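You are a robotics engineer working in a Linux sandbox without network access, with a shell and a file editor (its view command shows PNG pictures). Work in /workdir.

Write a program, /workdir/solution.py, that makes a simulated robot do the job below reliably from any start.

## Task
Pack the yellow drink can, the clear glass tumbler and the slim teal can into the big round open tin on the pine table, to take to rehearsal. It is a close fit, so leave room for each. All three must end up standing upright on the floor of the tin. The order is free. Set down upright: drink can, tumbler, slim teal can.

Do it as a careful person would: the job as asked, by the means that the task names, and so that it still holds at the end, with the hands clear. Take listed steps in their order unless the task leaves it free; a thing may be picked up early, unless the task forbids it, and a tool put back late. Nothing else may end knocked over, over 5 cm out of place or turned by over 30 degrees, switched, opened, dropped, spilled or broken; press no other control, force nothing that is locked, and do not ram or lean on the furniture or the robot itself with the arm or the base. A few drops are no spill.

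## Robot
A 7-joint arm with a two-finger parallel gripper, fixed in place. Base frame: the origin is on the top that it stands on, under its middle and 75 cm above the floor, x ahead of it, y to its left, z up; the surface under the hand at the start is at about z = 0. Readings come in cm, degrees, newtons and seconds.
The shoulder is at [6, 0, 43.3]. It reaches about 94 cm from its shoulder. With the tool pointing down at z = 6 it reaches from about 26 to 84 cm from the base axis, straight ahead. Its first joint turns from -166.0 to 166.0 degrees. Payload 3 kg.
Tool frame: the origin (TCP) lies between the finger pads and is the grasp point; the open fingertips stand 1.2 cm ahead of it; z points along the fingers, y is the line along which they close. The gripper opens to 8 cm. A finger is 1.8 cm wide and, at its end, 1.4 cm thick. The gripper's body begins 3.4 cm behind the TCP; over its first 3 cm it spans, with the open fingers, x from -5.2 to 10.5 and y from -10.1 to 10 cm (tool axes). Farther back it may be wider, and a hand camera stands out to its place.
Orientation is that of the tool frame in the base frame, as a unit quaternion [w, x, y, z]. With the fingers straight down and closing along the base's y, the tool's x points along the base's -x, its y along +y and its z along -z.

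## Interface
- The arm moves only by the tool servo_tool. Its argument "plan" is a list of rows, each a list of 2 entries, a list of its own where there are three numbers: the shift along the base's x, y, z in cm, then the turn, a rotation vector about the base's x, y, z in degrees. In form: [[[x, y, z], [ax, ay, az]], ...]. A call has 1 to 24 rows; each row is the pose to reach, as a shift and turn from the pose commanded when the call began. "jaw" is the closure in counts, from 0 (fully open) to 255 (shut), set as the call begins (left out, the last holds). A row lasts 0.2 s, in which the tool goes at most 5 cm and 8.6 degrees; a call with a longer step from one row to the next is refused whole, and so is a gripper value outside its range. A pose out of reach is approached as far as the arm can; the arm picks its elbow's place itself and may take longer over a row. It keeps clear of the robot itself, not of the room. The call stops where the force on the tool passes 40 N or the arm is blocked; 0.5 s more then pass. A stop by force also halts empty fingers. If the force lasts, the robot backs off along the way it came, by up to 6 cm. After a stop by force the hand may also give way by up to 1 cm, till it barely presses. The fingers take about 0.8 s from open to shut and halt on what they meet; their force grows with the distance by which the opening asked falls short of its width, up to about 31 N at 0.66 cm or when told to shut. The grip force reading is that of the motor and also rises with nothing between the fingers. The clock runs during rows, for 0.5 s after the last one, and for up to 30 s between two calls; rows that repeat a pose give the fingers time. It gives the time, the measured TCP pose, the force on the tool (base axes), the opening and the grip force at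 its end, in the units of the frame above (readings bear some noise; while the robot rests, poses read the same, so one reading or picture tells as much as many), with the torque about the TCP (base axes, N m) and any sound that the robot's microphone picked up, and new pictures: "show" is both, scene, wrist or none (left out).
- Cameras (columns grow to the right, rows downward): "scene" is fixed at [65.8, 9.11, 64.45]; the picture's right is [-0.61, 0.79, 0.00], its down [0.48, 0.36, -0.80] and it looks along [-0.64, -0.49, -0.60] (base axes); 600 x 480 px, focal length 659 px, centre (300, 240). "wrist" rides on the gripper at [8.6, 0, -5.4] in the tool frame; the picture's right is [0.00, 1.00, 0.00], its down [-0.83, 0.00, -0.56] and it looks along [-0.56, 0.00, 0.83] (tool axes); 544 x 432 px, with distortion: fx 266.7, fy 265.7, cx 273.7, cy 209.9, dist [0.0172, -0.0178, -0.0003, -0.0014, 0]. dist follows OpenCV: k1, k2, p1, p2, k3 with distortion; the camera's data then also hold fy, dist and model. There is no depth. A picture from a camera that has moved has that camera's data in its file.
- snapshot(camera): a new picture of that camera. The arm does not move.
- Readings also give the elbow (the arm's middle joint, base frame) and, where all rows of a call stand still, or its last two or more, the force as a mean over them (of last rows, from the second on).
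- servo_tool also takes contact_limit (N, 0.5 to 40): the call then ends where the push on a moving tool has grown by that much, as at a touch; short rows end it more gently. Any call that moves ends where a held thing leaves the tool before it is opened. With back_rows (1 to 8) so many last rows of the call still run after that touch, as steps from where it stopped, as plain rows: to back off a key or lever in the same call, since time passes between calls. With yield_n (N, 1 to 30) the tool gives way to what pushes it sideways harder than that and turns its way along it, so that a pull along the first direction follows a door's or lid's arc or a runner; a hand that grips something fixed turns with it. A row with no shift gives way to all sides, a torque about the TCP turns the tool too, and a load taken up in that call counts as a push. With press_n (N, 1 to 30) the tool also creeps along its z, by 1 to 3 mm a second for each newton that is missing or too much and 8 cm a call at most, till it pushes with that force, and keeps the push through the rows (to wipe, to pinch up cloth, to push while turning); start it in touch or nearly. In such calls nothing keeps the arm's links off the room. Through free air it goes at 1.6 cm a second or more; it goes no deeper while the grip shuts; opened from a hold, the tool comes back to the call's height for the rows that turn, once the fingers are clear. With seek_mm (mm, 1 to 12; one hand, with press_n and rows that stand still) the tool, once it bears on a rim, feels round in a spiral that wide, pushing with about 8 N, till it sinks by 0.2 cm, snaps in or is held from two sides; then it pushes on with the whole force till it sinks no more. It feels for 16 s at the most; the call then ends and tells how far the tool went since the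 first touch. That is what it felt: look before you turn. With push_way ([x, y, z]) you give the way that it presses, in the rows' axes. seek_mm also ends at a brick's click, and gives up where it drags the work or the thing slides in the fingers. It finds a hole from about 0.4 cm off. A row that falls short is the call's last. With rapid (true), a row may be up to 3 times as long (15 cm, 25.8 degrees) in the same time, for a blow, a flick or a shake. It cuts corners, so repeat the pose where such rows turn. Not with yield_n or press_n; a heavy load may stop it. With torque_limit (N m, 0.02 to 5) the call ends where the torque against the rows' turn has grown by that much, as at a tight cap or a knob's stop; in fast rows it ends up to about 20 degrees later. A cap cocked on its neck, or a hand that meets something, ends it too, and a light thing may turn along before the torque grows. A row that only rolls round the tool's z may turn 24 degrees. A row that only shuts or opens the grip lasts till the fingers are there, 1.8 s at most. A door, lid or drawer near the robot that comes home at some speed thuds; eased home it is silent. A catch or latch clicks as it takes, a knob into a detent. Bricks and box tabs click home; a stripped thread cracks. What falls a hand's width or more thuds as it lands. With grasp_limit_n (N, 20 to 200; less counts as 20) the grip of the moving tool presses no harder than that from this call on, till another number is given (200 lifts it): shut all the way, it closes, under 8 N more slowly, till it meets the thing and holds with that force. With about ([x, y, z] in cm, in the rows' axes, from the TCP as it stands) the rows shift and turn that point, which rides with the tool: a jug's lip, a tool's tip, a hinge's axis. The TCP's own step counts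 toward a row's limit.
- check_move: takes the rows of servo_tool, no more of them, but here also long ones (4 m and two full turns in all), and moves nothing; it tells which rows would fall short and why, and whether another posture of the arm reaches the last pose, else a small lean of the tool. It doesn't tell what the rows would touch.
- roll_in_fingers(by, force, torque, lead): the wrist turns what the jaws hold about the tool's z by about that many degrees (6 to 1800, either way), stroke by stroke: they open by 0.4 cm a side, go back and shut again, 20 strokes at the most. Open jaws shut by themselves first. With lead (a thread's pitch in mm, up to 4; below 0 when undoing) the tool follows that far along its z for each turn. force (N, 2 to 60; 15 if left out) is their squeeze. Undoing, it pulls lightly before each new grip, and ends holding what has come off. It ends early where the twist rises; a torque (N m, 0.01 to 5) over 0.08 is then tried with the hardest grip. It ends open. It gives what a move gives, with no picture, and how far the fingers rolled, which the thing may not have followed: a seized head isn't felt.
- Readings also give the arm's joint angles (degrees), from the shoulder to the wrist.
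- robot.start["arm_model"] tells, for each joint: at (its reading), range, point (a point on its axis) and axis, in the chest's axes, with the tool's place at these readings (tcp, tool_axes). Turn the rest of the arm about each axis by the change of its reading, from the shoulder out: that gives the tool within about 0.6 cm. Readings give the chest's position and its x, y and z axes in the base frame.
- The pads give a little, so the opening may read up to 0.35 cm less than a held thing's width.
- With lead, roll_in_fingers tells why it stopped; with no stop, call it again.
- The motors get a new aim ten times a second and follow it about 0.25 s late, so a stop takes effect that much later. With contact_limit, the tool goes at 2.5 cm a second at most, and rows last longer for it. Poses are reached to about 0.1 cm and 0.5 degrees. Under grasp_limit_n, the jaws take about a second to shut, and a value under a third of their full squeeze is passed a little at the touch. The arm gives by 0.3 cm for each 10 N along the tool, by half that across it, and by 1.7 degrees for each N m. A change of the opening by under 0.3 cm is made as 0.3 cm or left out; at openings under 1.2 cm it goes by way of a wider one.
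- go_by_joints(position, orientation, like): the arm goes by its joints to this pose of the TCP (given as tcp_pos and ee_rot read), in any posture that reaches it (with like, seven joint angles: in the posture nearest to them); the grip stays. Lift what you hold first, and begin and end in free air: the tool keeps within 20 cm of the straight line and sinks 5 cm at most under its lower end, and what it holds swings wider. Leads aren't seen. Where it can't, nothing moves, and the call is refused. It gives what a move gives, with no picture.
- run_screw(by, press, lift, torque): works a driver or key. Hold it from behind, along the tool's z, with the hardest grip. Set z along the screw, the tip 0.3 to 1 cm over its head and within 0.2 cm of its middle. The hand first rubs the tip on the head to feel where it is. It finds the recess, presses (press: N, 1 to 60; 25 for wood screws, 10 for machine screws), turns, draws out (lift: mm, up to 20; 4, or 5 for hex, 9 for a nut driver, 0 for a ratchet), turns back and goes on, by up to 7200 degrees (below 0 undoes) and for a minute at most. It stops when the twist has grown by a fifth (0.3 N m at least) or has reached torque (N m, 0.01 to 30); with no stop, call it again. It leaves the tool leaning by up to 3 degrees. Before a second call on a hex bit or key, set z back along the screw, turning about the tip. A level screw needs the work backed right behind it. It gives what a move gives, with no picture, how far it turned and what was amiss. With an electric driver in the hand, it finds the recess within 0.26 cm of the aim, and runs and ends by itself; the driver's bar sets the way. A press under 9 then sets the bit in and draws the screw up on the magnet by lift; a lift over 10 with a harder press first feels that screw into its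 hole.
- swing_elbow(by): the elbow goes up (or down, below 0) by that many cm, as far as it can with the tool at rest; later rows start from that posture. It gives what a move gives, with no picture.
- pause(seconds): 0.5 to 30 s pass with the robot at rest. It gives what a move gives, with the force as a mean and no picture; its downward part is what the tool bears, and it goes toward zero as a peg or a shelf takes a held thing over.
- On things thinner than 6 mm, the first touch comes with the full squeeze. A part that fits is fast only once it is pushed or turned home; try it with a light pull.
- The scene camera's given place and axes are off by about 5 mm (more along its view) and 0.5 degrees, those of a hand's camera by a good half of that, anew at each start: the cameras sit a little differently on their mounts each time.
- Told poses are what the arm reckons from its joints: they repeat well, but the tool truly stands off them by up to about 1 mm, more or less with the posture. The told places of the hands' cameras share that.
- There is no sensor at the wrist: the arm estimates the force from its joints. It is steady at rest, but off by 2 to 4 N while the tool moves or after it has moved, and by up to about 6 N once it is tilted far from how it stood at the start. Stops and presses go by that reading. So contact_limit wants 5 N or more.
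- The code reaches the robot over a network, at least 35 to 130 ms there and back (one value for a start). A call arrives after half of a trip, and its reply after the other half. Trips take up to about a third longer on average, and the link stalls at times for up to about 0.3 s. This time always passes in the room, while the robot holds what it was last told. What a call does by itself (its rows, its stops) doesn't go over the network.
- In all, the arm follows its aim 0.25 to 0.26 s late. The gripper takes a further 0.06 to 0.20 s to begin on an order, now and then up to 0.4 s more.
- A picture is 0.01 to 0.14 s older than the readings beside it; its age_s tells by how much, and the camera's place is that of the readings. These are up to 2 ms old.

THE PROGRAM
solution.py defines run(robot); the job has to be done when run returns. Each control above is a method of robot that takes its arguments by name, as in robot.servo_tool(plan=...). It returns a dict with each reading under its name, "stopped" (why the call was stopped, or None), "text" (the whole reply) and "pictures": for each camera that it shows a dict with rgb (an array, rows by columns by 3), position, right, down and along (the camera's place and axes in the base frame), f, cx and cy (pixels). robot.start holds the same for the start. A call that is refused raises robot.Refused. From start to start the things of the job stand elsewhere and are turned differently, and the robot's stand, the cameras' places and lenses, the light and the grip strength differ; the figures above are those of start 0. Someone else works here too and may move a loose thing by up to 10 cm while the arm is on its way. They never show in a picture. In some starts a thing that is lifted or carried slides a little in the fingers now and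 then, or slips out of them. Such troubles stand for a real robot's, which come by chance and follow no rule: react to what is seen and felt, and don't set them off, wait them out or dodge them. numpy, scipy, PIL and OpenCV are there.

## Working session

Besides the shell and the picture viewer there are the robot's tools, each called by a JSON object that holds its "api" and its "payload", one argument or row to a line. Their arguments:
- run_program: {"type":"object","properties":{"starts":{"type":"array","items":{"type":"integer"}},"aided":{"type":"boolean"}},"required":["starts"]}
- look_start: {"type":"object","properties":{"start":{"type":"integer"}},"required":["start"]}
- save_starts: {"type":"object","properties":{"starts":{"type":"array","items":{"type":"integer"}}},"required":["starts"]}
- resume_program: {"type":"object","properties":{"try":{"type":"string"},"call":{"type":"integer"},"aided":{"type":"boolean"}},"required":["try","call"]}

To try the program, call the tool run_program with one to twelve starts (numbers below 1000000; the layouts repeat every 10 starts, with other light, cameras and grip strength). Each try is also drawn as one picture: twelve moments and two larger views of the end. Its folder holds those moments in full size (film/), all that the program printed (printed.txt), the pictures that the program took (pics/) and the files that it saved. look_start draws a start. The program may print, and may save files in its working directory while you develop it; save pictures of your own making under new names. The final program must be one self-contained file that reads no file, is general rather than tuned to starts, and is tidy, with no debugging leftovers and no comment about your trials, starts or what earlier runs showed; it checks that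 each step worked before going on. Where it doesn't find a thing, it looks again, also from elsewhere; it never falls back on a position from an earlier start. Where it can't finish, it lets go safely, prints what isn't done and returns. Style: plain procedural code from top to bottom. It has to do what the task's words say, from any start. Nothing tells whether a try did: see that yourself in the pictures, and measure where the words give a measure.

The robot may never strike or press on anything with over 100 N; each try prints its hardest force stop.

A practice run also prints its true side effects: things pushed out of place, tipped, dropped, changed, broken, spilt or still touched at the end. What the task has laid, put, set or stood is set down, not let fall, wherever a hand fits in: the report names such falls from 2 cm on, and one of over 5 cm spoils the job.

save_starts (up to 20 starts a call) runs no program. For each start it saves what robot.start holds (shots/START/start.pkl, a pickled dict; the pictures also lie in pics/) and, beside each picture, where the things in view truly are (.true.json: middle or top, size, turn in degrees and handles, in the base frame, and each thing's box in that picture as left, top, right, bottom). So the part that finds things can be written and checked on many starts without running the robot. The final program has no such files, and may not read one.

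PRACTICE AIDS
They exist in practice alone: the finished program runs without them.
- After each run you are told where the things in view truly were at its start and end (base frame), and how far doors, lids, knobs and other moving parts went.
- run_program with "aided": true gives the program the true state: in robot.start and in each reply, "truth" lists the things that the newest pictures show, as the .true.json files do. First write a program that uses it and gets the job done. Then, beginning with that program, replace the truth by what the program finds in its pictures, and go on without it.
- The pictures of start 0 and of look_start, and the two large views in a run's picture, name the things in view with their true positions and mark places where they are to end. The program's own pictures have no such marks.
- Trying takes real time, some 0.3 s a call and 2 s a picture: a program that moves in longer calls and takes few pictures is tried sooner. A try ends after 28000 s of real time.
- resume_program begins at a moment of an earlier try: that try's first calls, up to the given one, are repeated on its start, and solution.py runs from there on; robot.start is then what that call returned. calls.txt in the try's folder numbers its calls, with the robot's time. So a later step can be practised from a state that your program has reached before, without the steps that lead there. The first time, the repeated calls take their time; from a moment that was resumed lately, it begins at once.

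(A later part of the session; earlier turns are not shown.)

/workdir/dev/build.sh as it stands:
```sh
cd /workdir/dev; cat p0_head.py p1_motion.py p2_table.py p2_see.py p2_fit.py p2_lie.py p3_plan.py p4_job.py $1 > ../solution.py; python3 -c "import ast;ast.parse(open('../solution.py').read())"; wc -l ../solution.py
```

```bash
cd /workdir/dev && cat f4.py f9.py g1.py fake.py spy.py lay.py; sh build.sh spy.py
```

```text
"""planner test on the saved and on random layouts"""
exec(open('fake.py').read())
def stations(w,S):
    miss=[]; table=w['table']; direction=azimuth(SHOULDER[:2]+table['along']); side=np.sign(heading(direction+90)@table['out'])
    for k,(distance,back,z,yaw,lean) in enumerate(S):
        f=reachable(w,[[np.array([*table_spot(table,distance,back),z,direction+side*yaw,lean,0])]])
        if f: move(w,f[0][1]+f[0][2],4.)
        else: miss.append(k)
        if f and len(miss)==k and abs(w['reading']['joint angles'][2])>20: straighten_arm(w,here(w))
    if len(miss)==len(S): straighten_arm(w,station_pose(table,*S[0]))
    return miss
def look(w,show=None): return None
def find_again(w,view,name,search): return w['places'][name]
def holds(w): return bool(w["load"])
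_so=set_opening
def set_opening(w,o):
    w['robot'].hold={GLASS:.4,CAN:6.5,SLIM:5.25}[CUR[0]] if o==0 else None
    return _so(w,o)
def set_down(w,pose):
    load=w['load']; move(w,[np.r_[pose[:2],here(w)[2],pose[3:]],pose],2); set_opening(w,RELEASE[load['name']]); w['load']=None
    w['places'][load['name']]=in_base(here(w),load['top'][None])[0,0,:2]
    INFO.append('%s y%.0f l%.0f'%(load['name'][:2],pose[3]-azimuth(pose),pose[4])); move(w,upwards(here(w),14),2.5)
_fo=follow
def follow(w,path,step,**k):
    if w['load'] and len(path)>3: INFO.append('h%.1f'%hazard(w,path))
    return _fo(w,path,step,**k)
def random_layout(w,rng):
    tb=w['table']; P={MUG:table_spot(tb,93,rng.choice([9,45]))}
    for n in (TIN,GLASS,CAN,SLIM):
        while True:
            p=table_spot(tb,rng.uniform(8,88),rng.uniform(RADIUS[n]+1.5,54-RADIUS[n]-1.5)); r=np.linalg.norm(p-SHOULDER[:2])
            pl=np.linalg.norm(np.maximum(np.maximum(PLINTH[0]-p,p-PLINTH[1]),0))
            if (32<r<68 if n==TIN else 17<r<(86 if n==SLIM else 82)) and pl>RADIUS[n]+.3 and all(np.linalg.norm(p-P[o])>RADIUS[o]+RADIUS[n]+2 for o in P): P[n]=p; break
    return P
CUR=[None]
_pu=pick_up
def pick_up(w,name,o):
    CUR[0]=name; return _pu(w,name,o)
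import io,contextlib
def trial(i,seed=None):
    global INFO
    INFO=[]; w,P=world_for(i); w['refusals']=dict.fromkeys(ORDER,0); tb=w['table']
    tb['bare']=np.array([table_spot(tb,d,b) for d in range(25,90,3) for b in range(9,46,3)])
    if seed is not None: P=random_layout(w,np.random.default_rng(seed))
    if not all(n in P for n in (TIN,*ORDER)): return None
    t=time.time()
    with contextlib.redirect_stdout(io.StringIO()):
        m=stations(w,STATIONS[0]+(STATIONS[1] if seed is None else ())); w['places']=dict(P); tr=[]
        for _ in range(8):
            name=next_thing(w)
            if not name: break
            try: make_way(w,name); pack(w,name)
            except Trouble as e:
                tr.append(str(e))
                try: park(w) if holds(w) else let_go(w)
                except Trouble as e: tr.append('FREE '+str(e)); break
                stations(w,STATIONS[0])
    return len(w['packed']),m,tr,' '.join(INFO),'%.1fs'%(time.time()-t),{n:(round(float(np.linalg.norm(p-SHOULDER[:2]))),round(float(wall_gap(tb,p)))) for n,p in P.items() if n!=MUG}
if __name__=='__main__':
  if len(sys.argv)<2:
    for i in range(20):
        r=trial(i); print(i,r and r[:5])
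  else:
    for seed in range(int(sys.argv[1]),int(sys.argv[2])):
        r=trial(seed%60,seed)
        if r[0]<3 or r[1] or r[2]: print(seed,r)
"""the ten layouts with one thing shifted by up to 10 cm"""
import sys
A=sys.argv[1:]; src=open('f4.py').read().split("if __name__")[0]; exec(src)
import glob,json
LAY={}
for i in range(60):
    LAY.setdefault(i%10,{}).update(world_for(i)[1])
def random_layout(w,rng):
    tb=w['table']; P=dict(LAY[CURI[0]%10])
    n=(GLASS,CAN,SLIM,TIN)[rng.integers(4)]
    while True:
        p=P[n]+rng.uniform(6,10)*heading(rng.uniform(0,360))
        pl=np.linalg.norm(np.maximum(np.maximum(PLINTH[0]-p,p-PLINTH[1]),0))
        if pl>RADIUS[n]+.3 and wall_gap(tb,p)>RADIUS[n]+1 and edge_gap(tb,p)>RADIUS[n]+1 and all(np.linalg.norm(p-P[o])>RADIUS[o]+RADIUS[n]+.5 for o in P if o!=n): P[n]=p; CURI[1]=n; return P
CURI=[0,0]
if not A:
    for k,P in LAY.items():
        tb=world_for(k)[0]['table']; print(k,{n:(round(float(np.linalg.norm(p-SHOULDER[:2]))),round(float(wall_gap(tb,p))),round(float(edge_gap(tb,p)))) for n,p in P.items()})
else:
  for seed in range(int(A[0]),int(A[1])):
    CURI[0]=seed%60; r=trial(seed%60,seed)
    if r[0]<3 or r[1] or r[2]: print(seed,CURI[1],r,flush=True)
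"""random lies near the tin in the ten layouts"""
import sys
A=sys.argv[1:]; exec(open('f4.py').read().split("if __name__")[0])
LAY={}
for i in range(60): LAY.setdefault(i%10,{}).update(world_for(i)[1])
def say(*a): pass
def fit_lie(v,n,l): return l[0],1
def remounted(v,m): return v
def case(seed):
    global INFO
    INFO=[]; rng=np.random.default_rng(seed); i=seed%60
    w,_=world_for(i); w['refusals']=dict.fromkeys(ORDER,0); w['mount']=0; tb=w['table']; P=dict(LAY[i%10])
    tb['bare']=np.array([table_spot(tb,d,b) for d in range(25,90,3) for b in range(9,46,3)])
    with contextlib.redirect_stdout(io.StringIO()): stations(w,STATIONS[0])
    name=ORDER[rng.choice([0,1,1,2,2,2])]; src=P[name]; a=rng.uniform(0,360)
    for k,o in enumerate(ORDER[:ORDER.index(name)]): P[o]=P[TIN]+4.2*heading(a+130*k)
    del P[name]; w['places']=P; d=src-P[TIN]; D=np.linalg.norm(d)
    while True:
        lie=np.r_[P[TIN]+d/D*rng.uniform(12,max(D,20))+rng.normal(0,6,2),rng.uniform(0,360)]
        (m,),(ax,)=lying_axis(name,lie[None]); pts=np.array([m+ax*h+np.r_[heading(lie[2]+90)*s*RADIUS[name],0] for h in np.linspace(-.5,.5,9)*HEIGHT[name] for s in (-1,0,1)])
        g=things_gap(w,pts).min()
        if g>0.01 and np.linalg.norm(lie[:2]-P[TIN])>10 and wall_gap(tb,pts).min()>0 and edge_gap(tb,m)>2: break
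    w['lying']={name:lie}; CUR[0]=name
    return w,name,lie,g
_tl=take_lying
def take_lying(w,name,o,opts):
    p=_tl(w,name,o,opts); LAST[:]=[p,len(opts)]; return p
LAST=[]
if __name__=='__main__':
  for seed in range(int(A[0]),int(A[1])):
    w,name,lie,g=case(seed); t=time.time(); r=''
    for k in range(3):
      try: stand_up(w,name); r+='up '; make_way(w,name); pack(w,name); r+='packed'; break
      except Trouble as e:
        if 'no room' not in str(e) or LAST[0] is None: r+='FAIL %s (%d)'%(e,LAST[1]); break
        w['lying'][name]=w['lying'][name]+np.r_[(LAST[0][-1]-LAST[0][0])[:2],0]; r+='drag%.0f '%np.linalg.norm((LAST[0][-1]-LAST[0][0])[:2])
        let_go(w)
        with contextlib.redirect_stdout(io.StringIO()): stations(w,STATIONS[0])
    print(seed,name[:4],'gap %.0f r %.0f rel %.0f wall %.0f'%(g,np.linalg.norm(lie[:2]-SHOULDER[:2]),(lie[2]-azimuth(lie)+180)%360-180,wall_gap(w['table'],lie)),r,'%.0fs'%(time.time()-t),flush=True)
"""kinematic stand-in for planner tests"""
import pickle,sys,time
for f in ('p0_head','p1_motion','p2_table','p2_see','p2_fit','p2_lie','p3_plan','p4_job'): exec(compile(open(f'/workdir/dev/{f}.py').read(),f,'exec'))
import util
np.set_printoptions(suppress=True,linewidth=200)
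class Fake:
    class Refused(Exception): pass
    def __init__(s,start):
        s.start=start; s.q=np.array(start['joint angles'],float); s.m=start['arm_model']; s.w=8.; s.hold=None; s.floor=None
    def read(s,stopped=None):
        _,_,t,R=arm_at(s.m,s.q); x,y,z,w=Rotation.from_matrix(R).as_quat()
        return {'tcp_pos':t,'ee_rot':[w,x,y,z],'joint angles':s.q.copy(),'gripper_width':s.w,'stopped':stopped,'text':'','time':0}
    def check_move(s,plan): return {'text':''}
    def swing_elbow(s,by):
        for _ in range(60):
            P,A,t,R=arm_at(s.m,s.q); J=np.vstack([np.cross(A,t-P).T/100,A.T]); n=np.linalg.svd(J)[2][-1]
            b=max((1,-1,0),key=lambda k:arm_at(s.m,s.q+k*n)[0][3][2]); s.q+=b*n
        return s.read()
    def go_by_joints(s,position,orientation,like):
        p=np.array(position); A=Rotation.from_quat([*orientation[1:],orientation[0]]).as_matrix(); q0=s.q.copy(); s.q=np.array(like,float)
        for _ in range(60):
            P,V,t,R=arm_at(s.m,s.q); J=np.vstack([np.cross(V,t-P).T/100,V.T])
            e=np.r_[(p-t)/100,Rotation.from_matrix(A@R.T).as_rotvec()]
            s.q+=.5*np.degrees(J.T@np.linalg.solve(J@J.T+1e-4*np.eye(6),e))
        s.dev=max(np.linalg.norm(arm_at(s.m,q0+(s.q-q0)*u)[2]-p) for u in np.linspace(0,1,11)); print('  gbj',q0.round(),s.q.round(),round(s.dev,1))
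        return s.read()
    def servo_tool(s,plan,jaw=None,**k):
        if jaw is not None: s.w=max(8*(1-jaw/255),s.hold or 0)
        _,_,t0,R0=arm_at(s.m,s.q)
        for sh,ro in plan:
            p=t0+sh; A=Rotation.from_rotvec(ro,degrees=True).as_matrix()@R0
            for _ in range(3):
                P,V,t,R=arm_at(s.m,s.q); J=np.vstack([np.cross(V,t-P).T/100,V.T])
                e=np.r_[(p-t)/100,Rotation.from_matrix(A@R.T).as_rotvec()]
                s.q+=np.degrees(J.T@np.linalg.solve(J@J.T+1e-5*np.eye(6),e))
        return s.read()
NM={'tin of toffees':TIN,'tumbler':GLASS,'drink can':CAN,'slim can':SLIM,'mug':MUG}
def world_for(i):
    s,t=util.load(i); r=Fake(s)
    w={'robot':r,'reading':s,'model':s['arm_model'],'places':{},'packed':[],'load':None,'lying':{},'table':find_table(s['pictures'].values())}
    return w,{NM[k]:np.array(v['centre'][:2]) for k,v in t.items() if k in NM}
def tour(w,stations):
    miss=[]
    for k,(distance,back,z,yaw,lean) in enumerate(stations):
        table=w['table']; yaw+=azimuth(SHOULDER[:2]+table['along'])
        f=find_route(w,np.array([*table_spot(table,distance,back),z,yaw,lean,0]))
        if f: move(w,f[0]+f[1],4.)
        else: miss.append(k)
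        if f and len(miss)==k: straighten_arm(w)
    return miss


# ---- development only
import pickle, builtins, time
LOG = []
def say(*a):
    builtins.print(*a, file=open('notes.txt', 'a'))
def print(*a):
    say(*a); builtins.print(str(a[0] if len(a) == 1 else a)[:110])
W = {}
class Spy:
    def __init__(s, r): s.r = r; s.start = r.start; s.Refused = r.Refused; s.n = 0
    def __getattr__(s, k):
        f = getattr(s.r, k)
        def g(**kw):
            o = f(**kw); s.n += 1
            if k == 'check_move' and 'fall short' in o['text']: say('    check', s.n, o['text'][:330].replace(chr(10), ' '))
            if k != 'check_move':
                import inspect
                tag = '/'.join(x.function for x in inspect.stack(0)[1:6][::-1] if x.function not in ('run', 'real_run', 'follow', 'move', 'g', '<module>', 'wrapped'))
                w = W.get('w', {})
                LOG.append((tag, dict(o, call=s.n, load=w.get('load'), places=dict(w.get('places', {})), packed=list(w.get('packed', [])), mount=w.get('mount'), table=w.get('table'))))
                if k == 'snapshot': return o
                if o['stopped'] or o.get('sound') or k != 'servo_tool':
                    say('   ', s.n, k, tag, o['time'], o['tcp_pos'], o['force'], o['gripper_width'], (o['stopped'] or '')[:90], o.get('sound', ''), o['joint angles'] if k != 'servo_tool' else '')
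            return o
        return g
def traced(fn):
    def wrapped(world, *a):
        W['w'] = world
        t = time.process_time()
        try:
            r = fn(world, *a)
        finally:
            say(fn.__name__, [x for x in a if isinstance(x, str)], 'call', world['robot'].n, 't', world['reading']['time'], 'cpu %.1f' % (time.process_time() - t), here(world).round(1).tolist(), 'w', world['reading']['gripper_width'], np.round(world['reading']['joint angles']).tolist())
        if fn.__name__ == 'survey': say('   places', {k: v.round(1).tolist() for k, v in world['places'].items()}, world['packed'], world['mount'].round(2), {k: np.round(v, 1).tolist() for k, v in world.get('lying', {}).items()})
        return r
    return wrapped
for _n in ('survey', 'pick_up', 'carry', 'stand_up', 'set_down', 'let_go'):
    globals()[_n] = traced(globals()[_n])
real_run = run
def run(robot):
    LOG.append(('start', dict(robot.start)))
    try: real_run(Spy(robot))
    finally: pickle.dump(LOG, open('log.pkl', 'wb'))


# ---- development only: lay the things down, then look
def pose_from(position, axes):
    yaw, lean, roll = (Rotation.from_matrix(axes) * Rotation.from_euler("y", 180, degrees=True)).as_euler("ZYX", degrees=True)
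    yaw += 360 * round((azimuth(position) + 45 - yaw) / 360)
    return np.array([*position, yaw, lean, -roll])

def lay(world, name, rng, near):
    place, top = world["places"][name], HEIGHT[name]
    opts = [(yaw, lean, side) for yaw in yaws_at(place) for lean in (-41, -35) for side in ((1, -1) if name == GLASS else (0,))]
    poses = np.array([grip_pose(name, place, top, *o) for o in opts])
    gap = clearance(world, poses, hand_points(OPENING[name]), but=[name])
    low = in_base(poses, hand_points(8))[..., 2].min(1)
    ok = (gap > 1) & in_range(poses) & in_range(raised(poses, 8)) & (low > 1)
    options = best_first((abs(poses[k, 3] - azimuth(place) - 30) / 100 + (opts[k][1] + 41) / 6, opts[k]) for k in np.nonzero(ok)[0])
    if not options: return
    global find_again
    keep = find_again
    def find_again(world, view, name, search):
        t = [t for t in world['robot'].snapshot(camera='scene')['truth'] + world['robot'].start['truth'] if t['name'] == name]
        p = keep(world, view, name, search)
        return p if p is not None else (world['places'][name] if not t or np.linalg.norm(world['places'][name] - t[0]['centre'][:2]) < 1 else None)
    try: pick_up(world, name, options)
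    finally: find_again = keep
    load = world["load"]; table = world["table"]; cands = []
    for _ in range(1500):
        middle = table_spot(table, rng.uniform(25, 72), rng.uniform(8, 42)); b = rng.uniform(0, 360)
        axis = np.r_[heading(b), 0]
        if name == GLASS: axis = axis * np.cos(np.radians(3.3)) + UP * np.sin(np.radians(3.3))
        R = Rotation.align_vectors([axis, [0, 1, 0] @ Rotation.from_euler('z', b, degrees=True).as_matrix().T], [load["axis"], [0, 1, 0]], weights=[np.inf, 1])[0].as_matrix()
        topp = np.r_[middle, 3.7 if name == GLASS else RADIUS[name]] + axis * HEIGHT[name] / 2
        pose = pose_from(topp - R @ load["top"], R)
        d = np.linalg.norm(middle - world["places"][TIN])
        if not (YAW_RANGE[0] < pose[3] - azimuth(pose) < YAW_RANGE[1]) or not in_range(pose) or not in_range(raised(pose, 12)): continue
        if edge_gap(table, middle) < 7 or (near and d > 22): continue
        back = pose - np.r_[5 * R[:, 2], 0, 0, 0]
        if clearance(world, [pose, back], hand_points(8)).min() < 1.2 or clearance(world, [pose], load_points(load))[0] < 1.5: continue
        cands.append((0, pose, middle, b))
        if len(cands) > 12: break
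    if not cands:
        return park(world)
    pose = carry(world, [(k * 5, c[1]) for k, c in enumerate(cands)])
    middle, b = next((c[2], c[3]) for c in cands if c[1] is pose)
    look(world); r = world["robot"].snapshot(camera="scene")
    say('held level', name, [(t['centre'], t['tilt']) for t in r['truth'] if t['name'] == name], pose.round(1))
    follow(world, [raised(pose, 2)], 1.5, contact_limit=8)
    follow(world, [raised(pose, -0.3)], 0.3, contact_limit=5)
    set_opening(world, OPENING[name])
    world["load"] = None
    world["lying"][name] = np.r_[middle, b]
    move(world, [here(world) - np.r_[5 * axes_of(pose)[:, 2], 0, 0, 0]], 1.5)
    move(world, upwards(here(world), 14), 2.5)
    say('LAID', name, np.round(world["lying"][name], 1).tolist())

job = run
def run(robot):
    world = {"robot": robot, "reading": robot.start, "model": robot.start["arm_model"], "places": {},
             "lying": {}, "packed": [], "load": None, "refusals": dict.fromkeys(ORDER, 0)}
    world["table"] = locate_table(world)
    rng = np.random.default_rng(int(np.abs(robot.start["pictures"]["wrist"]["rgb"].astype(int)).sum()))
    survey(world)
    for name in ORDER:
        try:
            if name in world["places"]: lay(world, name, rng, rng.random() < 0.5)
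        except Trouble as t:
            say('trouble', t)
            let_go(world)
            l = world['lying']; survey(world); world['lying'] = l
    say('ALL LAID', robot.n)
    survey(world)
1250 ../solution.py
```

```bash
cd /workdir/dev && cat p2_table.py p2_see.py p2_fit.py p2_lie.py
```

```text
# ---------------------------------------------------------------- seeing

def project(camera, points):
    """Column, row and depth of points in a camera's picture."""
    offset = np.asarray(points, float) - camera["position"]
    depth = offset @ camera["along"]
    x = offset @ camera["right"] / np.maximum(depth, 0.01)
    y = offset @ camera["down"] / np.maximum(depth, 0.01)
    if camera.get("dist") is not None:
        k1, k2, p1, p2, k3 = camera["dist"]
        r2 = np.minimum(x * x + y * y, 2.2)
        gain = 1 + r2 * (k1 + r2 * (k2 + r2 * k3))
        x, y = (x * gain + 2 * p1 * x * y + p2 * (r2 + 2 * x * x),
                y * gain + 2 * p2 * x * y + p1 * (r2 + 2 * y * y))
    return camera["cx"] + camera["f"] * x, camera["cy"] + camera.get("fy", camera["f"]) * y, depth


def top_view(camera, image, z, xs, ys):
    x, y = np.meshgrid(xs, ys)
    u, v, depth = project(camera, np.stack([x, y, np.full_like(x, z)], -1))
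    rows, columns = image.shape[:2]
    seen = (depth > 2) & (u > 2) & (u < columns - 3) & (v > 2) & (v < rows - 3)
    return cv2.remap(image, u.astype(np.float32), v.astype(np.float32), cv2.INTER_LINEAR), seen


def find_table(cameras):
    """The table's direction, from its grain and edges, where it ends, and spots of bare wood on it."""
    xs, ys = np.arange(-45, 115, 0.5), np.arange(-105, 105, 0.5)
    wood, grain = np.zeros((len(ys), len(xs)), bool), np.zeros(180)
    for camera in cameras:
        image, seen = top_view(camera, cv2.GaussianBlur(camera["rgb"].astype(np.float32), (0, 0), 1), 0, xs, ys)
        log = np.log(image + 4)
        warmth = log[..., 0] - log[..., 2]
        hue = (log[..., 0] - log[..., 1]) / np.maximum(warmth, 0.05)
        lit = seen & (image[..., 0] > 45) & (hue > 0.2) & (hue < 0.7)
        if lit.sum() < 2000:
            continue
        mask = ndimage.binary_opening(lit & (warmth > max(0.5, 0.72 * np.percentile(warmth[lit], 90))), iterations=4)
        wood |= mask
        gy, gx = np.gradient(ndimage.gaussian_filter(log[..., 0], 1.3))
        near = ndimage.binary_dilation(mask, iterations=2) & ndimage.binary_erosion(seen, iterations=4)
        grain += np.bincount(np.round(np.degrees(np.arctan2(gy, gx))[near]).astype(int) % 180,
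                             np.minimum(np.hypot(gx, gy)[near], 0.02), 180)
    if wood.sum() < 2000:
        return None
    labels, count = ndimage.label(ndimage.binary_dilation(wood, iterations=8))
    rows, columns = np.nonzero(wood & (labels == 1 + np.argmax(ndimage.sum(wood, labels, range(1, count + 1)))))
    points = np.column_stack([xs[columns], ys[rows]]) - SHOULDER[:2]
    marks = np.arange(-150, 150, 0.2)

    def slope(direction):
        return ndimage.gaussian_filter1d(np.histogram(points @ direction, marks)[0].astype(float), 4, order=1)

    rough = np.argmax(ndimage.gaussian_filter1d(grain, 2, mode="wrap"))
    out = max(heading(rough + np.arange(-4.1, 4.2, 0.4)).T, key=lambda direction: np.sum(slope(direction) ** 2))
    if np.percentile(points @ out, [0.3, 99.7]).sum() < 0:
        out = -out
    along = np.array([-out[1], out[0]])
    if np.mean(points @ along) < 0:
        along = -along
    front, wall = np.percentile(points @ out, [0.3, 99.7])
    wall = min(wall, marks[np.argmin(slope(out) * (marks[1:] > wall - 6))])
    near, far = np.percentile(points @ along, [0.3, 99.7])
    rows, columns = np.nonzero(ndimage.distance_transform_edt(wood)[::6, ::6] > 16)
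    bare = np.column_stack([xs[6 * columns], ys[6 * rows]])
    return {"out": out, "along": along, "wall": wall, "front": front, "near": near, "far": far, "bare": bare}


def own_parts(reading, load):
    """The hand's parts that the hand camera sees, each as points in the base frame."""
    half = reading["gripper_width"] / 2
    parts = [box_points((-2.3, 2.3), (-6, 6), (-3.6, -PALM))]
    for side in (1, -1):
        parts.append(box_points((-1, 1), (side * half, side * (half + 1.5)), (-1, 1.3)))
        parts.append(np.vstack([box_points((-1.1, 1.1), (side * half, side * (half + 1.5)), (-1.1, -1)),
                                box_points((-1.2, 1.2), (side * half, side * (half + 2.9)), (-3.6, -2.6))]))
    if load:
        parts.append(load_points(load))
    pose = pose_of(reading)
    return [pose[:3] + part @ axes_of(pose).T for part in parts]


def make_view(camera, hidden=()):
    """A picture made ready: log brightness, colour maps, and which pixels the hand does not hide."""
    rgb = camera["rgb"].astype(np.float32)
    free = np.full(rgb.shape[:2], 1, np.uint8)
    for part in hidden:
        u, v, _ = project(camera, part)
        cv2.fillConvexPoly(free, cv2.convexHull(np.column_stack([u, v]).astype(np.int32)), 0)
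    free = cv2.erode(free, np.ones((13, 13), np.uint8))
    smooth = np.log(cv2.GaussianBlur(rgb, (0, 0), 1.2) + 4)
    red, yellow = smooth[..., 0] - smooth[..., 1], smooth[..., 1] - smooth[..., 2]
    woody = (smooth[..., 0] > 4.1) & (red > 0.15) & (yellow > 0.25) & (np.abs(yellow - red - 0.1) < 0.35)
    if woody.sum() > 3000:
        woody &= red + yellow > 0.75 * np.percentile((red + yellow)[woody], 90)
        red, yellow = red - np.median(red[woody]) + 0.36, yellow - np.median(yellow[woody]) + 0.5
    colours = {CAN: (yellow - red - 0.35) / 0.2 * (yellow > 0.6), SLIM: (-0.08 - red) / 0.15,
               MUG: (0.28 - red) / 0.05 * (red > 0.03) * (yellow > 0.15) * (yellow < 0.5)}
    return {**camera, "free": free, "log": np.log(cv2.GaussianBlur(rgb, (0, 0), 0.7) + 12),
            "colours": {name: np.clip(value, 0, 1).astype(np.float32) for name, value in colours.items()}}


def sample(view, image, points):
    """The image's values at a grid of points, and where these are in plain sight."""
    u, v, depth = project(view, points)
    u, v = np.where(depth > 2, u, -9).astype(np.float32), v.astype(np.float32)
    return (cv2.remap(image, u, v, cv2.INTER_LINEAR, borderMode=cv2.BORDER_REPLICATE),
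            cv2.remap(view["free"], u, v, cv2.INTER_NEAREST))


def rim_map(view, points, step, name, faint):
    """For each point of a plane grid: how well edges trace a circle round it, and how much of that is in sight."""
    log, seen = sample(view, view["log"], points)
    gx, gy = cv2.Sobel(log, cv2.CV_32F, 1, 0, scale=1 / 8), cv2.Sobel(log, cv2.CV_32F, 0, 1, scale=1 / 8)
    c, s, energy = [cv2.GaussianBlur(a.mean(-1), (0, 0), 0.8) for a in (gx**2 - gy**2, 2 * gx * gy, gx**2 + gy**2)]
    seen = cv2.erode(seen, np.ones((5, 5), np.uint8))
    weight, slant = np.hypot(c, s) / (energy + faint ** 2) * seen, np.arctan2(s, c)
    reach = int(RIM[name] / step) + 3
    y, x = np.mgrid[-reach:reach + 1, -reach:reach + 1]
    ring, bearing = np.exp(-((np.hypot(x, y) - RIM[name] / step) ** 2)), np.arctan2(y, x)
    ring /= ring.sum()

    def around(image, kernel):
        return cv2.filter2D(image.astype(np.float32), -1, kernel.astype(np.float32), borderType=cv2.BORDER_CONSTANT)

    score = sum(around(weight * wave(k * slant), ring * wave(2 * k * bearing))
                for k in (1, 2) for wave in (np.cos, np.sin)) / 2
    if name == TIN:
        # The tin's inside mirrors false rims; the true one parts grey metal from warm wood.
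        wx, wy = gx[..., 0] - gx[..., 2], gy[..., 0] - gy[..., 2]
        scale = seen / np.sqrt(wx * wx + wy * wy + (1.5 * faint) ** 2)
        score = 0.3 * score + around(wx * scale, ring * np.cos(bearing)) + around(wy * scale, ring * np.sin(bearing))
    return score, around(seen, ring)


def colour_share(views, colour, points_for):
    """How much of what the views show at these points has the colour of that thing."""
    total, area = 0.0, 1e-6
    for view in views:
        values, seen = sample(view, view["colours"][colour], points_for(view))
        total += np.sum(values * seen)
        area += np.sum(seen)
    return total / area


def side_colour(views, name, place, colour):
    """The share of a colour on the side of a can that stands here."""
    def side(view):
        facing = np.degrees(np.arctan2(*(view["position"][:2] - place)[::-1]))
        ring = place + 0.93 * RADIUS[name] * heading(facing + np.linspace(-75, 75, 16)).T
        return np.array([np.column_stack([ring, np.full(16, z)]) for z in HEIGHT[name] - np.linspace(0.9, 6, 12)])

    return colour_share(views, colour, side)


def creaminess(views, place):
    """The share of the mug's colour inside a rim at this place; through the tumbler the table shows."""
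    mouth = np.array([circle_points(np.array([*place, HEIGHT[GLASS]]), UP, r, 24) for r in (0.8, 1.6, 2.3, 3.0)])
    return colour_share(views, MUG, lambda view: mouth)


def table_grid(table, z, step):
    along = np.arange(table["near"] - 12, table["far"] + 12, step)
    out = np.arange(table["front"] - 12, table["wall"] + 12, step)
    xy = SHOULDER[:2] + along[None, :, None] * table["along"] + out[:, None, None] * table["out"]
    return np.dstack([xy, np.full(xy.shape[:2], z)])


def candidates(views, table, name):
    """Places on the table where the views agree on this thing's rim, with their scores."""
    step = 0.2
    points = table_grid(table, HEIGHT[name] - 0.1, step)
    total, sight = 0.0, 0.0
    for view in views:
        score, seen = rim_map(view, points, step, name, 0.05)
        total = total + cv2.dilate(score, np.ones((5, 5), np.uint8))
        sight = sight + seen
    score = ndimage.gaussian_filter(total / (sight + 0.7), 1)
    score[np.all((points[..., :2] > PLINTH[0]) & (points[..., :2] < PLINTH[1]), axis=-1)] = 0
    edge = int(12 / step)
    score[:edge], score[-edge:], score[:, :edge], score[:, -edge:] = 0, 0, 0, 0
    peaks = np.argwhere((score == ndimage.maximum_filter(score, 15)) & (score > 0.05))
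    peaks = sorted(map(tuple, peaks), key=lambda k: -score[k])[:12]
    return [(float(score[k]), points[k][:2]) for k in peaks]


def fit_rim(view, name, place, z, search):
    """The middle of the rim near this place, with its score and the share of it in sight."""
    step = max(0.05, 0.9 * np.linalg.norm(view["position"] - [*place, z]) / view["f"])
    reach = int((RIM[name] + search) / step) + 6
    y, x = np.mgrid[-reach:reach + 1, -reach:reach + 1] * step
    score, seen = rim_map(view, np.dstack([place[0] + x, place[1] + y, np.full(x.shape, z - 0.1)]), step, name, 0.09)
    peak = np.unravel_index(np.argmax(np.where(np.hypot(x, y) <= search, score, -1)), x.shape)
    weight = np.maximum(score - 0.9 * score[peak], 0) * (np.hypot(x - x[peak], y - y[peak]) < 3.5 * step) + 1e-12
    middle = place + np.array([np.sum(weight * x), np.sum(weight * y)]) / np.sum(weight)
    return middle, float(score[peak] / max(seen[peak], 0.3)), float(seen[peak])


def remounted(camera, mount):
    """The camera, shifted and turned in its own axes by the six numbers of the mount."""
    axes = np.column_stack([camera["right"], camera["down"], camera["along"]])
    right, down, along = (axes @ Rotation.from_rotvec(mount[3:], degrees=True).as_matrix()).T
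    return {**camera, "position": camera["position"] + axes @ mount[:3], "right": right, "down": down, "along": along}


def calibrate(views, places):
    """How the hand camera truly sits, and where the things stand, such that all views agree."""
    names = list(places)
    heights = {name: height_of(places, name) for name in names}
    sightings = []
    for view in views:
        for k, name in enumerate(names):
            middle, score, seen = fit_rim(view, name, places[name], heights[name], 1.2)
            if seen > 0.7 and score > 0.2:
                sightings.append((view, k, np.array(project(view, [*middle, heights[name]])[:2])))

    def misfit(x):
        errors = [x[:3] / 0.25, x[3:6] / 0.3, (x[6:] - np.ravel(list(places.values()))) / 2]
        for view, k, pixel in sightings:
            point = [*x[6 + 2 * k:8 + 2 * k], heights[names[k]]]
            error = (np.array(project(remounted(view, x[:6]), point)[:2]) - pixel) / 0.7
            errors.append(error / (1 + error @ error / 4) ** 0.25)
        return np.concatenate(errors)

    x = least_squares(misfit, np.r_[np.zeros(6), np.ravel(list(places.values()))]).x
    return x[:6], dict(zip(names, x[6:].reshape(-1, 2)))


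def lying_axis(name, lies):
    """For each lie: the thing's middle, and the way from its foot to its top."""
    slope, ones = np.radians(TAPER[name]), np.ones(len(lies))
    return (np.column_stack([lies[:, :2], ones * (RADIUS[name] - np.tan(slope) * HEIGHT[name] / 2)]),
            np.column_stack([heading(lies[:, 2]).T * np.cos(slope), ones * np.sin(slope)]))


def outline(view, name, lies, count):
    """For each lie: points on the lines of the thing that show as edges in the view."""
    across, along = np.radians(np.linspace(-70, 70, count)), np.linspace(1.2, HEIGHT[name] - 1.5, count)
    width = RADIUS[name] - np.tan(np.radians(TAPER[name])) * (HEIGHT[name] - along)
    lines = [[along, side * width, np.full(count, 0.3)] for side in (1, -1)]
    lines += [[np.full(count, z), radius * np.sin(across), radius * np.cos(across)] for z, radius in RINGS[name]]
    lines = np.transpose(lines, (0, 2, 1)) - [HEIGHT[name] / 2, 0, 0]
    middle, axis = lying_axis(name, lies)
    side = np.cross(axis, view["position"] - middle)
    side /= np.linalg.norm(side, axis=1, keepdims=True)
    return middle[:, None, None] + lines @ np.stack([axis, side, np.cross(side, axis)], 1)[:, None]


def outline_scores(views, name, lies, blur, count):
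    """For each lie: how well edges in the views trace the thing's outline."""
    total, sight = np.zeros((2, len(lies), 2 + len(RINGS[name])))
    for view in views:
        gx, gy = (cv2.Sobel(view["log"], cv2.CV_32F, k, 1 - k, scale=1 / 8) for k in (1, 0))
        c, s, energy = [cv2.GaussianBlur(a.mean(-1), (0, 0), 0.6) for a in (gy**2 - gx**2, -2 * gx * gy, gx**2 + gy**2)]
        edges = np.dstack([c, s]) / (energy[..., None] + 0.04**2)
        zoom = 42 / view["position"][2]
        fine, coarse = (cv2.GaussianBlur(edges, (0, 0), zoom * width) for width in (blur, 3 * blur + 2))
        edges = fine - 0.7 * coarse
        for part in np.array_split(np.arange(len(lies)), 1 + len(lies) // 4000):
            points = outline(view, name, lies[part], count)
            u, v, _ = project(view, points)
            slant = 2 * np.arctan2(np.gradient(v, axis=-1), np.gradient(u, axis=-1))
            found, seen = sample(view, edges, points.reshape(len(part), -1, 3))
            found, seen = found.reshape(*u.shape, 2), seen.reshape(u.shape)
            total[part] += np.mean(seen * (found[..., 0] * np.cos(slant) + found[..., 1] * np.sin(slant)), -1)
            sight[part] += seen.mean(-1)
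    scores = total / (sight + len(views) / 8)
    return scores.mean(1) - 0.6 * scores.std(1)


def fit_lie(views, name, lies):
    """The best lie near any of these, with its score."""
    steps = np.mgrid[-1:2, -1:2, -1:2].reshape(3, -1).T
    for shift, blur in ((0.6, 1.6), (0.4, 1.0), (0.25, 0.5), (0.1, 0.4)):
        tried = lies[:, None] + steps * shift * np.array([1, 1, 10])
        scores = outline_scores(views, name, tried.reshape(-1, 3), blur, 10).reshape(len(lies), -1)
        lies = tried[np.arange(len(lies)), scores.argmax(1)]
    return lies[scores.max(1).argmax()], scores.max()


def find_lying(world, views, name):
    """How this thing lies on its side on a free part of the table; None if it doesn't."""
    spots = table_grid(world["table"], 0.0, 1.0)[12:-12, 12:-12].reshape(-1, 3)
    spots = spots[things_gap(world, spots) > RADIUS[name] - 1.0]
    lies = np.vstack([spots + bearing * UP for bearing in range(0, 180, 15)])
    lies = lies[np.argsort(-outline_scores(views, name, lies, 2.5, 4))[:80]]
    lie, score = fit_lie(views, name, np.vstack([lies, lies + 180 * UP]))
    coloured = name == GLASS or colour_share(views, name, lambda view: outline(view, name, lie[None], 10)[0, 3:6]) > 0.15
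    return lie if score > 0.155 and coloured else None
```

```bash
cd /workdir/dev && (timeout 550 python3 f4.py > /tmp/f4.txt 2>&1 &) ; timeout 560 python3 f9.py 0 40 > /tmp/f9.txt 2>&1; cat /tmp/f4.txt; echo; cat /tmp/f9.txt; ls /workdir; ls /workdir/tries | tail -30
```

```text
0 (3, [], [], 'h7.6 tu y-31 l-0 h9.9 dr y80 l41 h6.9 sl y-10 l-0', '6.6s')
1 (3, [], [], 'h7.4 tu y15 l-0 h9.4 dr y-55 l-0 h7.8 sl y20 l28', '7.2s')
2 (3, [], [], 'h7.7 tu y-43 l-0 h7.5 dr y65 l-0 h8.8 sl y-10 l20', '7.8s')
3 (3, [], [], 'h8.4 tu y31 l-0 h13.1 dr y65 l46 h6.8 sl y-55 l-0', '10.9s')
4 (3, [], [], 'h11.7 tu y17 l0 h9.3 dr y-10 l-0 h6.6 sl y65 l-0', '8.6s')
5 (3, [], [], 'h8.2 tu y-31 l-0 h9.4 dr y-25 l28 h7.7 sl y35 l28', '7.2s')
6 (3, [], [], 'h7.5 tu y16 l-0 h8.2 dr y110 l-0 h8.1 sl y5 l35', '6.6s')
7 (3, [], [], 'h8.2 tu y9 l-0 h8.2 dr y5 l-0 h7.2 sl y-70 l-0', '7.3s')
8 (3, [], [], 'h7.6 tu y15 l-0 h9.3 dr y-40 l20 h6.0 sl y35 l-0', '7.5s')
9 (3, [], [], 'h7.3 tu y15 l-0 h13.5 dr y110 l46 h6.6 sl y20 l-0', '6.4s')
10 (3, [], [], 'h7.6 tu y-31 l-0 h9.8 dr y80 l41 h6.9 sl y-10 l-0', '7.5s')
11 (3, [], [], 'h7.7 tu y15 l-0 h9.4 dr y-55 l-0 h7.8 sl y20 l28', '7.4s')
12 None
13 (3, [], [], 'h9.0 tu y-43 l-0 h13.0 dr y50 l46 h6.7 sl y-40 l-0', '6.6s')
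14 (3, [], [], 'h11.7 tu y17 l0 h9.3 dr y-10 l-0 h6.6 sl y65 l-0', '7.9s')
15 (3, [], [], 'h8.2 tu y-31 l-0 h9.4 dr y-25 l28 h7.7 sl y35 l28', '7.3s')
16 (3, [], [], 'h7.5 tu y16 l-0 h8.2 dr y110 l-0 h7.9 sl y5 l35', '6.4s')
17 (3, [], [], 'h8.2 tu y9 l-0 h8.2 dr y5 l-0 h7.2 sl y-70 l-0', '7.4s')
18 (3, [], [], 'h7.6 tu y15 l-0 h9.3 dr y-40 l20 h6.0 sl y35 l-0', '7.4s')
19 (3, [], [], 'h7.3 tu y15 l-0 h13.5 dr y110 l46 h6.6 sl y20 l-0', '6.2s')

16 slim can (2, [], ['no way to take the slim can', 'no way to take the slim can', 'no way to take the slim can'], 'h7.5 tu y16 l-0 h8.2 dr y110 l-0', '5.6s', {'drink can': (40, 35), 'tumbler': (63, 40), 'slim can': (94, 10), 'tin': (47, 17)})
dev
pics
runs
shots
solution.py
start0ls: cannot access '/workdir/tries': No such file or directory
```

{"api": "resume_program", "payload": {
  "try": "031_start104",
  "call": 91
}}

```text
start 104: the program ran to its end; ended at 559 s after 243 calls; force stops 0; side effects: none; picture: runs/035_start104/film.png
truly, at the start (base frame, cm): drink can middle [46.9, 54.0, 5.8], turned -17.0 degrees; cookie tin top [57.1, 30.9, 0.4], turned -166.0 degrees; tumbler middle [55.6, 60.1, 4.6], turned -138.0 degrees; slim can middle [70.4, 45.0, 6.7], turned -41.0 degrees
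truly, at the end (base frame, cm): drink can middle [54.9, 26.7, 6.2], turned -66.0 degrees; cookie tin top [57.1, 30.9, 0.4], turned -165.0 degrees; tumbler middle [57.0, 34.7, 5.0], turned 40.0 degrees; slim can middle [61.6, 28.7, 7.1], turned -127.0 degrees
Trying again: there was no room to stand the drink can up
Trying again: the slim can no longer lies where it did
```

{"api": "resume_program", "payload": {
  "try": "011_start33",
  "call": 1
}}

```text
start 33: the program ran to its end; ended at 163 s after 116 calls; force stops 0; side effects: none; picture: runs/036_start33/film.png
truly, at the start (base frame, cm): drink can middle [22.1, 8.1, 5.8], turned 31.0 degrees; cookie tin top [56.1, 11.0, 0.4], turned 25.0 degrees; tumbler middle [31.2, 20.4, 4.6], turned 45.0 degrees; slim can middle [39.4, 27.6, 6.7], turned 47.0 degrees; tin of toffees middle [56.1, 11.0, 3.8], turned 25.0 degrees; mug middle [86.5, 33.8, 4.8], turned -45.0 degrees
truly, at the end (base frame, cm): drink can middle [58.4, 14.9, 6.2], turned 75.0 degrees; cookie tin top [56.1, 11.0, 0.4], turned 25.0 degrees; tumbler middle [55.9, 7.2, 5.0], turned 9.0 degrees; slim can middle [51.2, 13.2, 7.1], turned -37.0 degrees; tin of toffees middle [56.1, 11.0, 3.8], turned 25.0 degrees
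```

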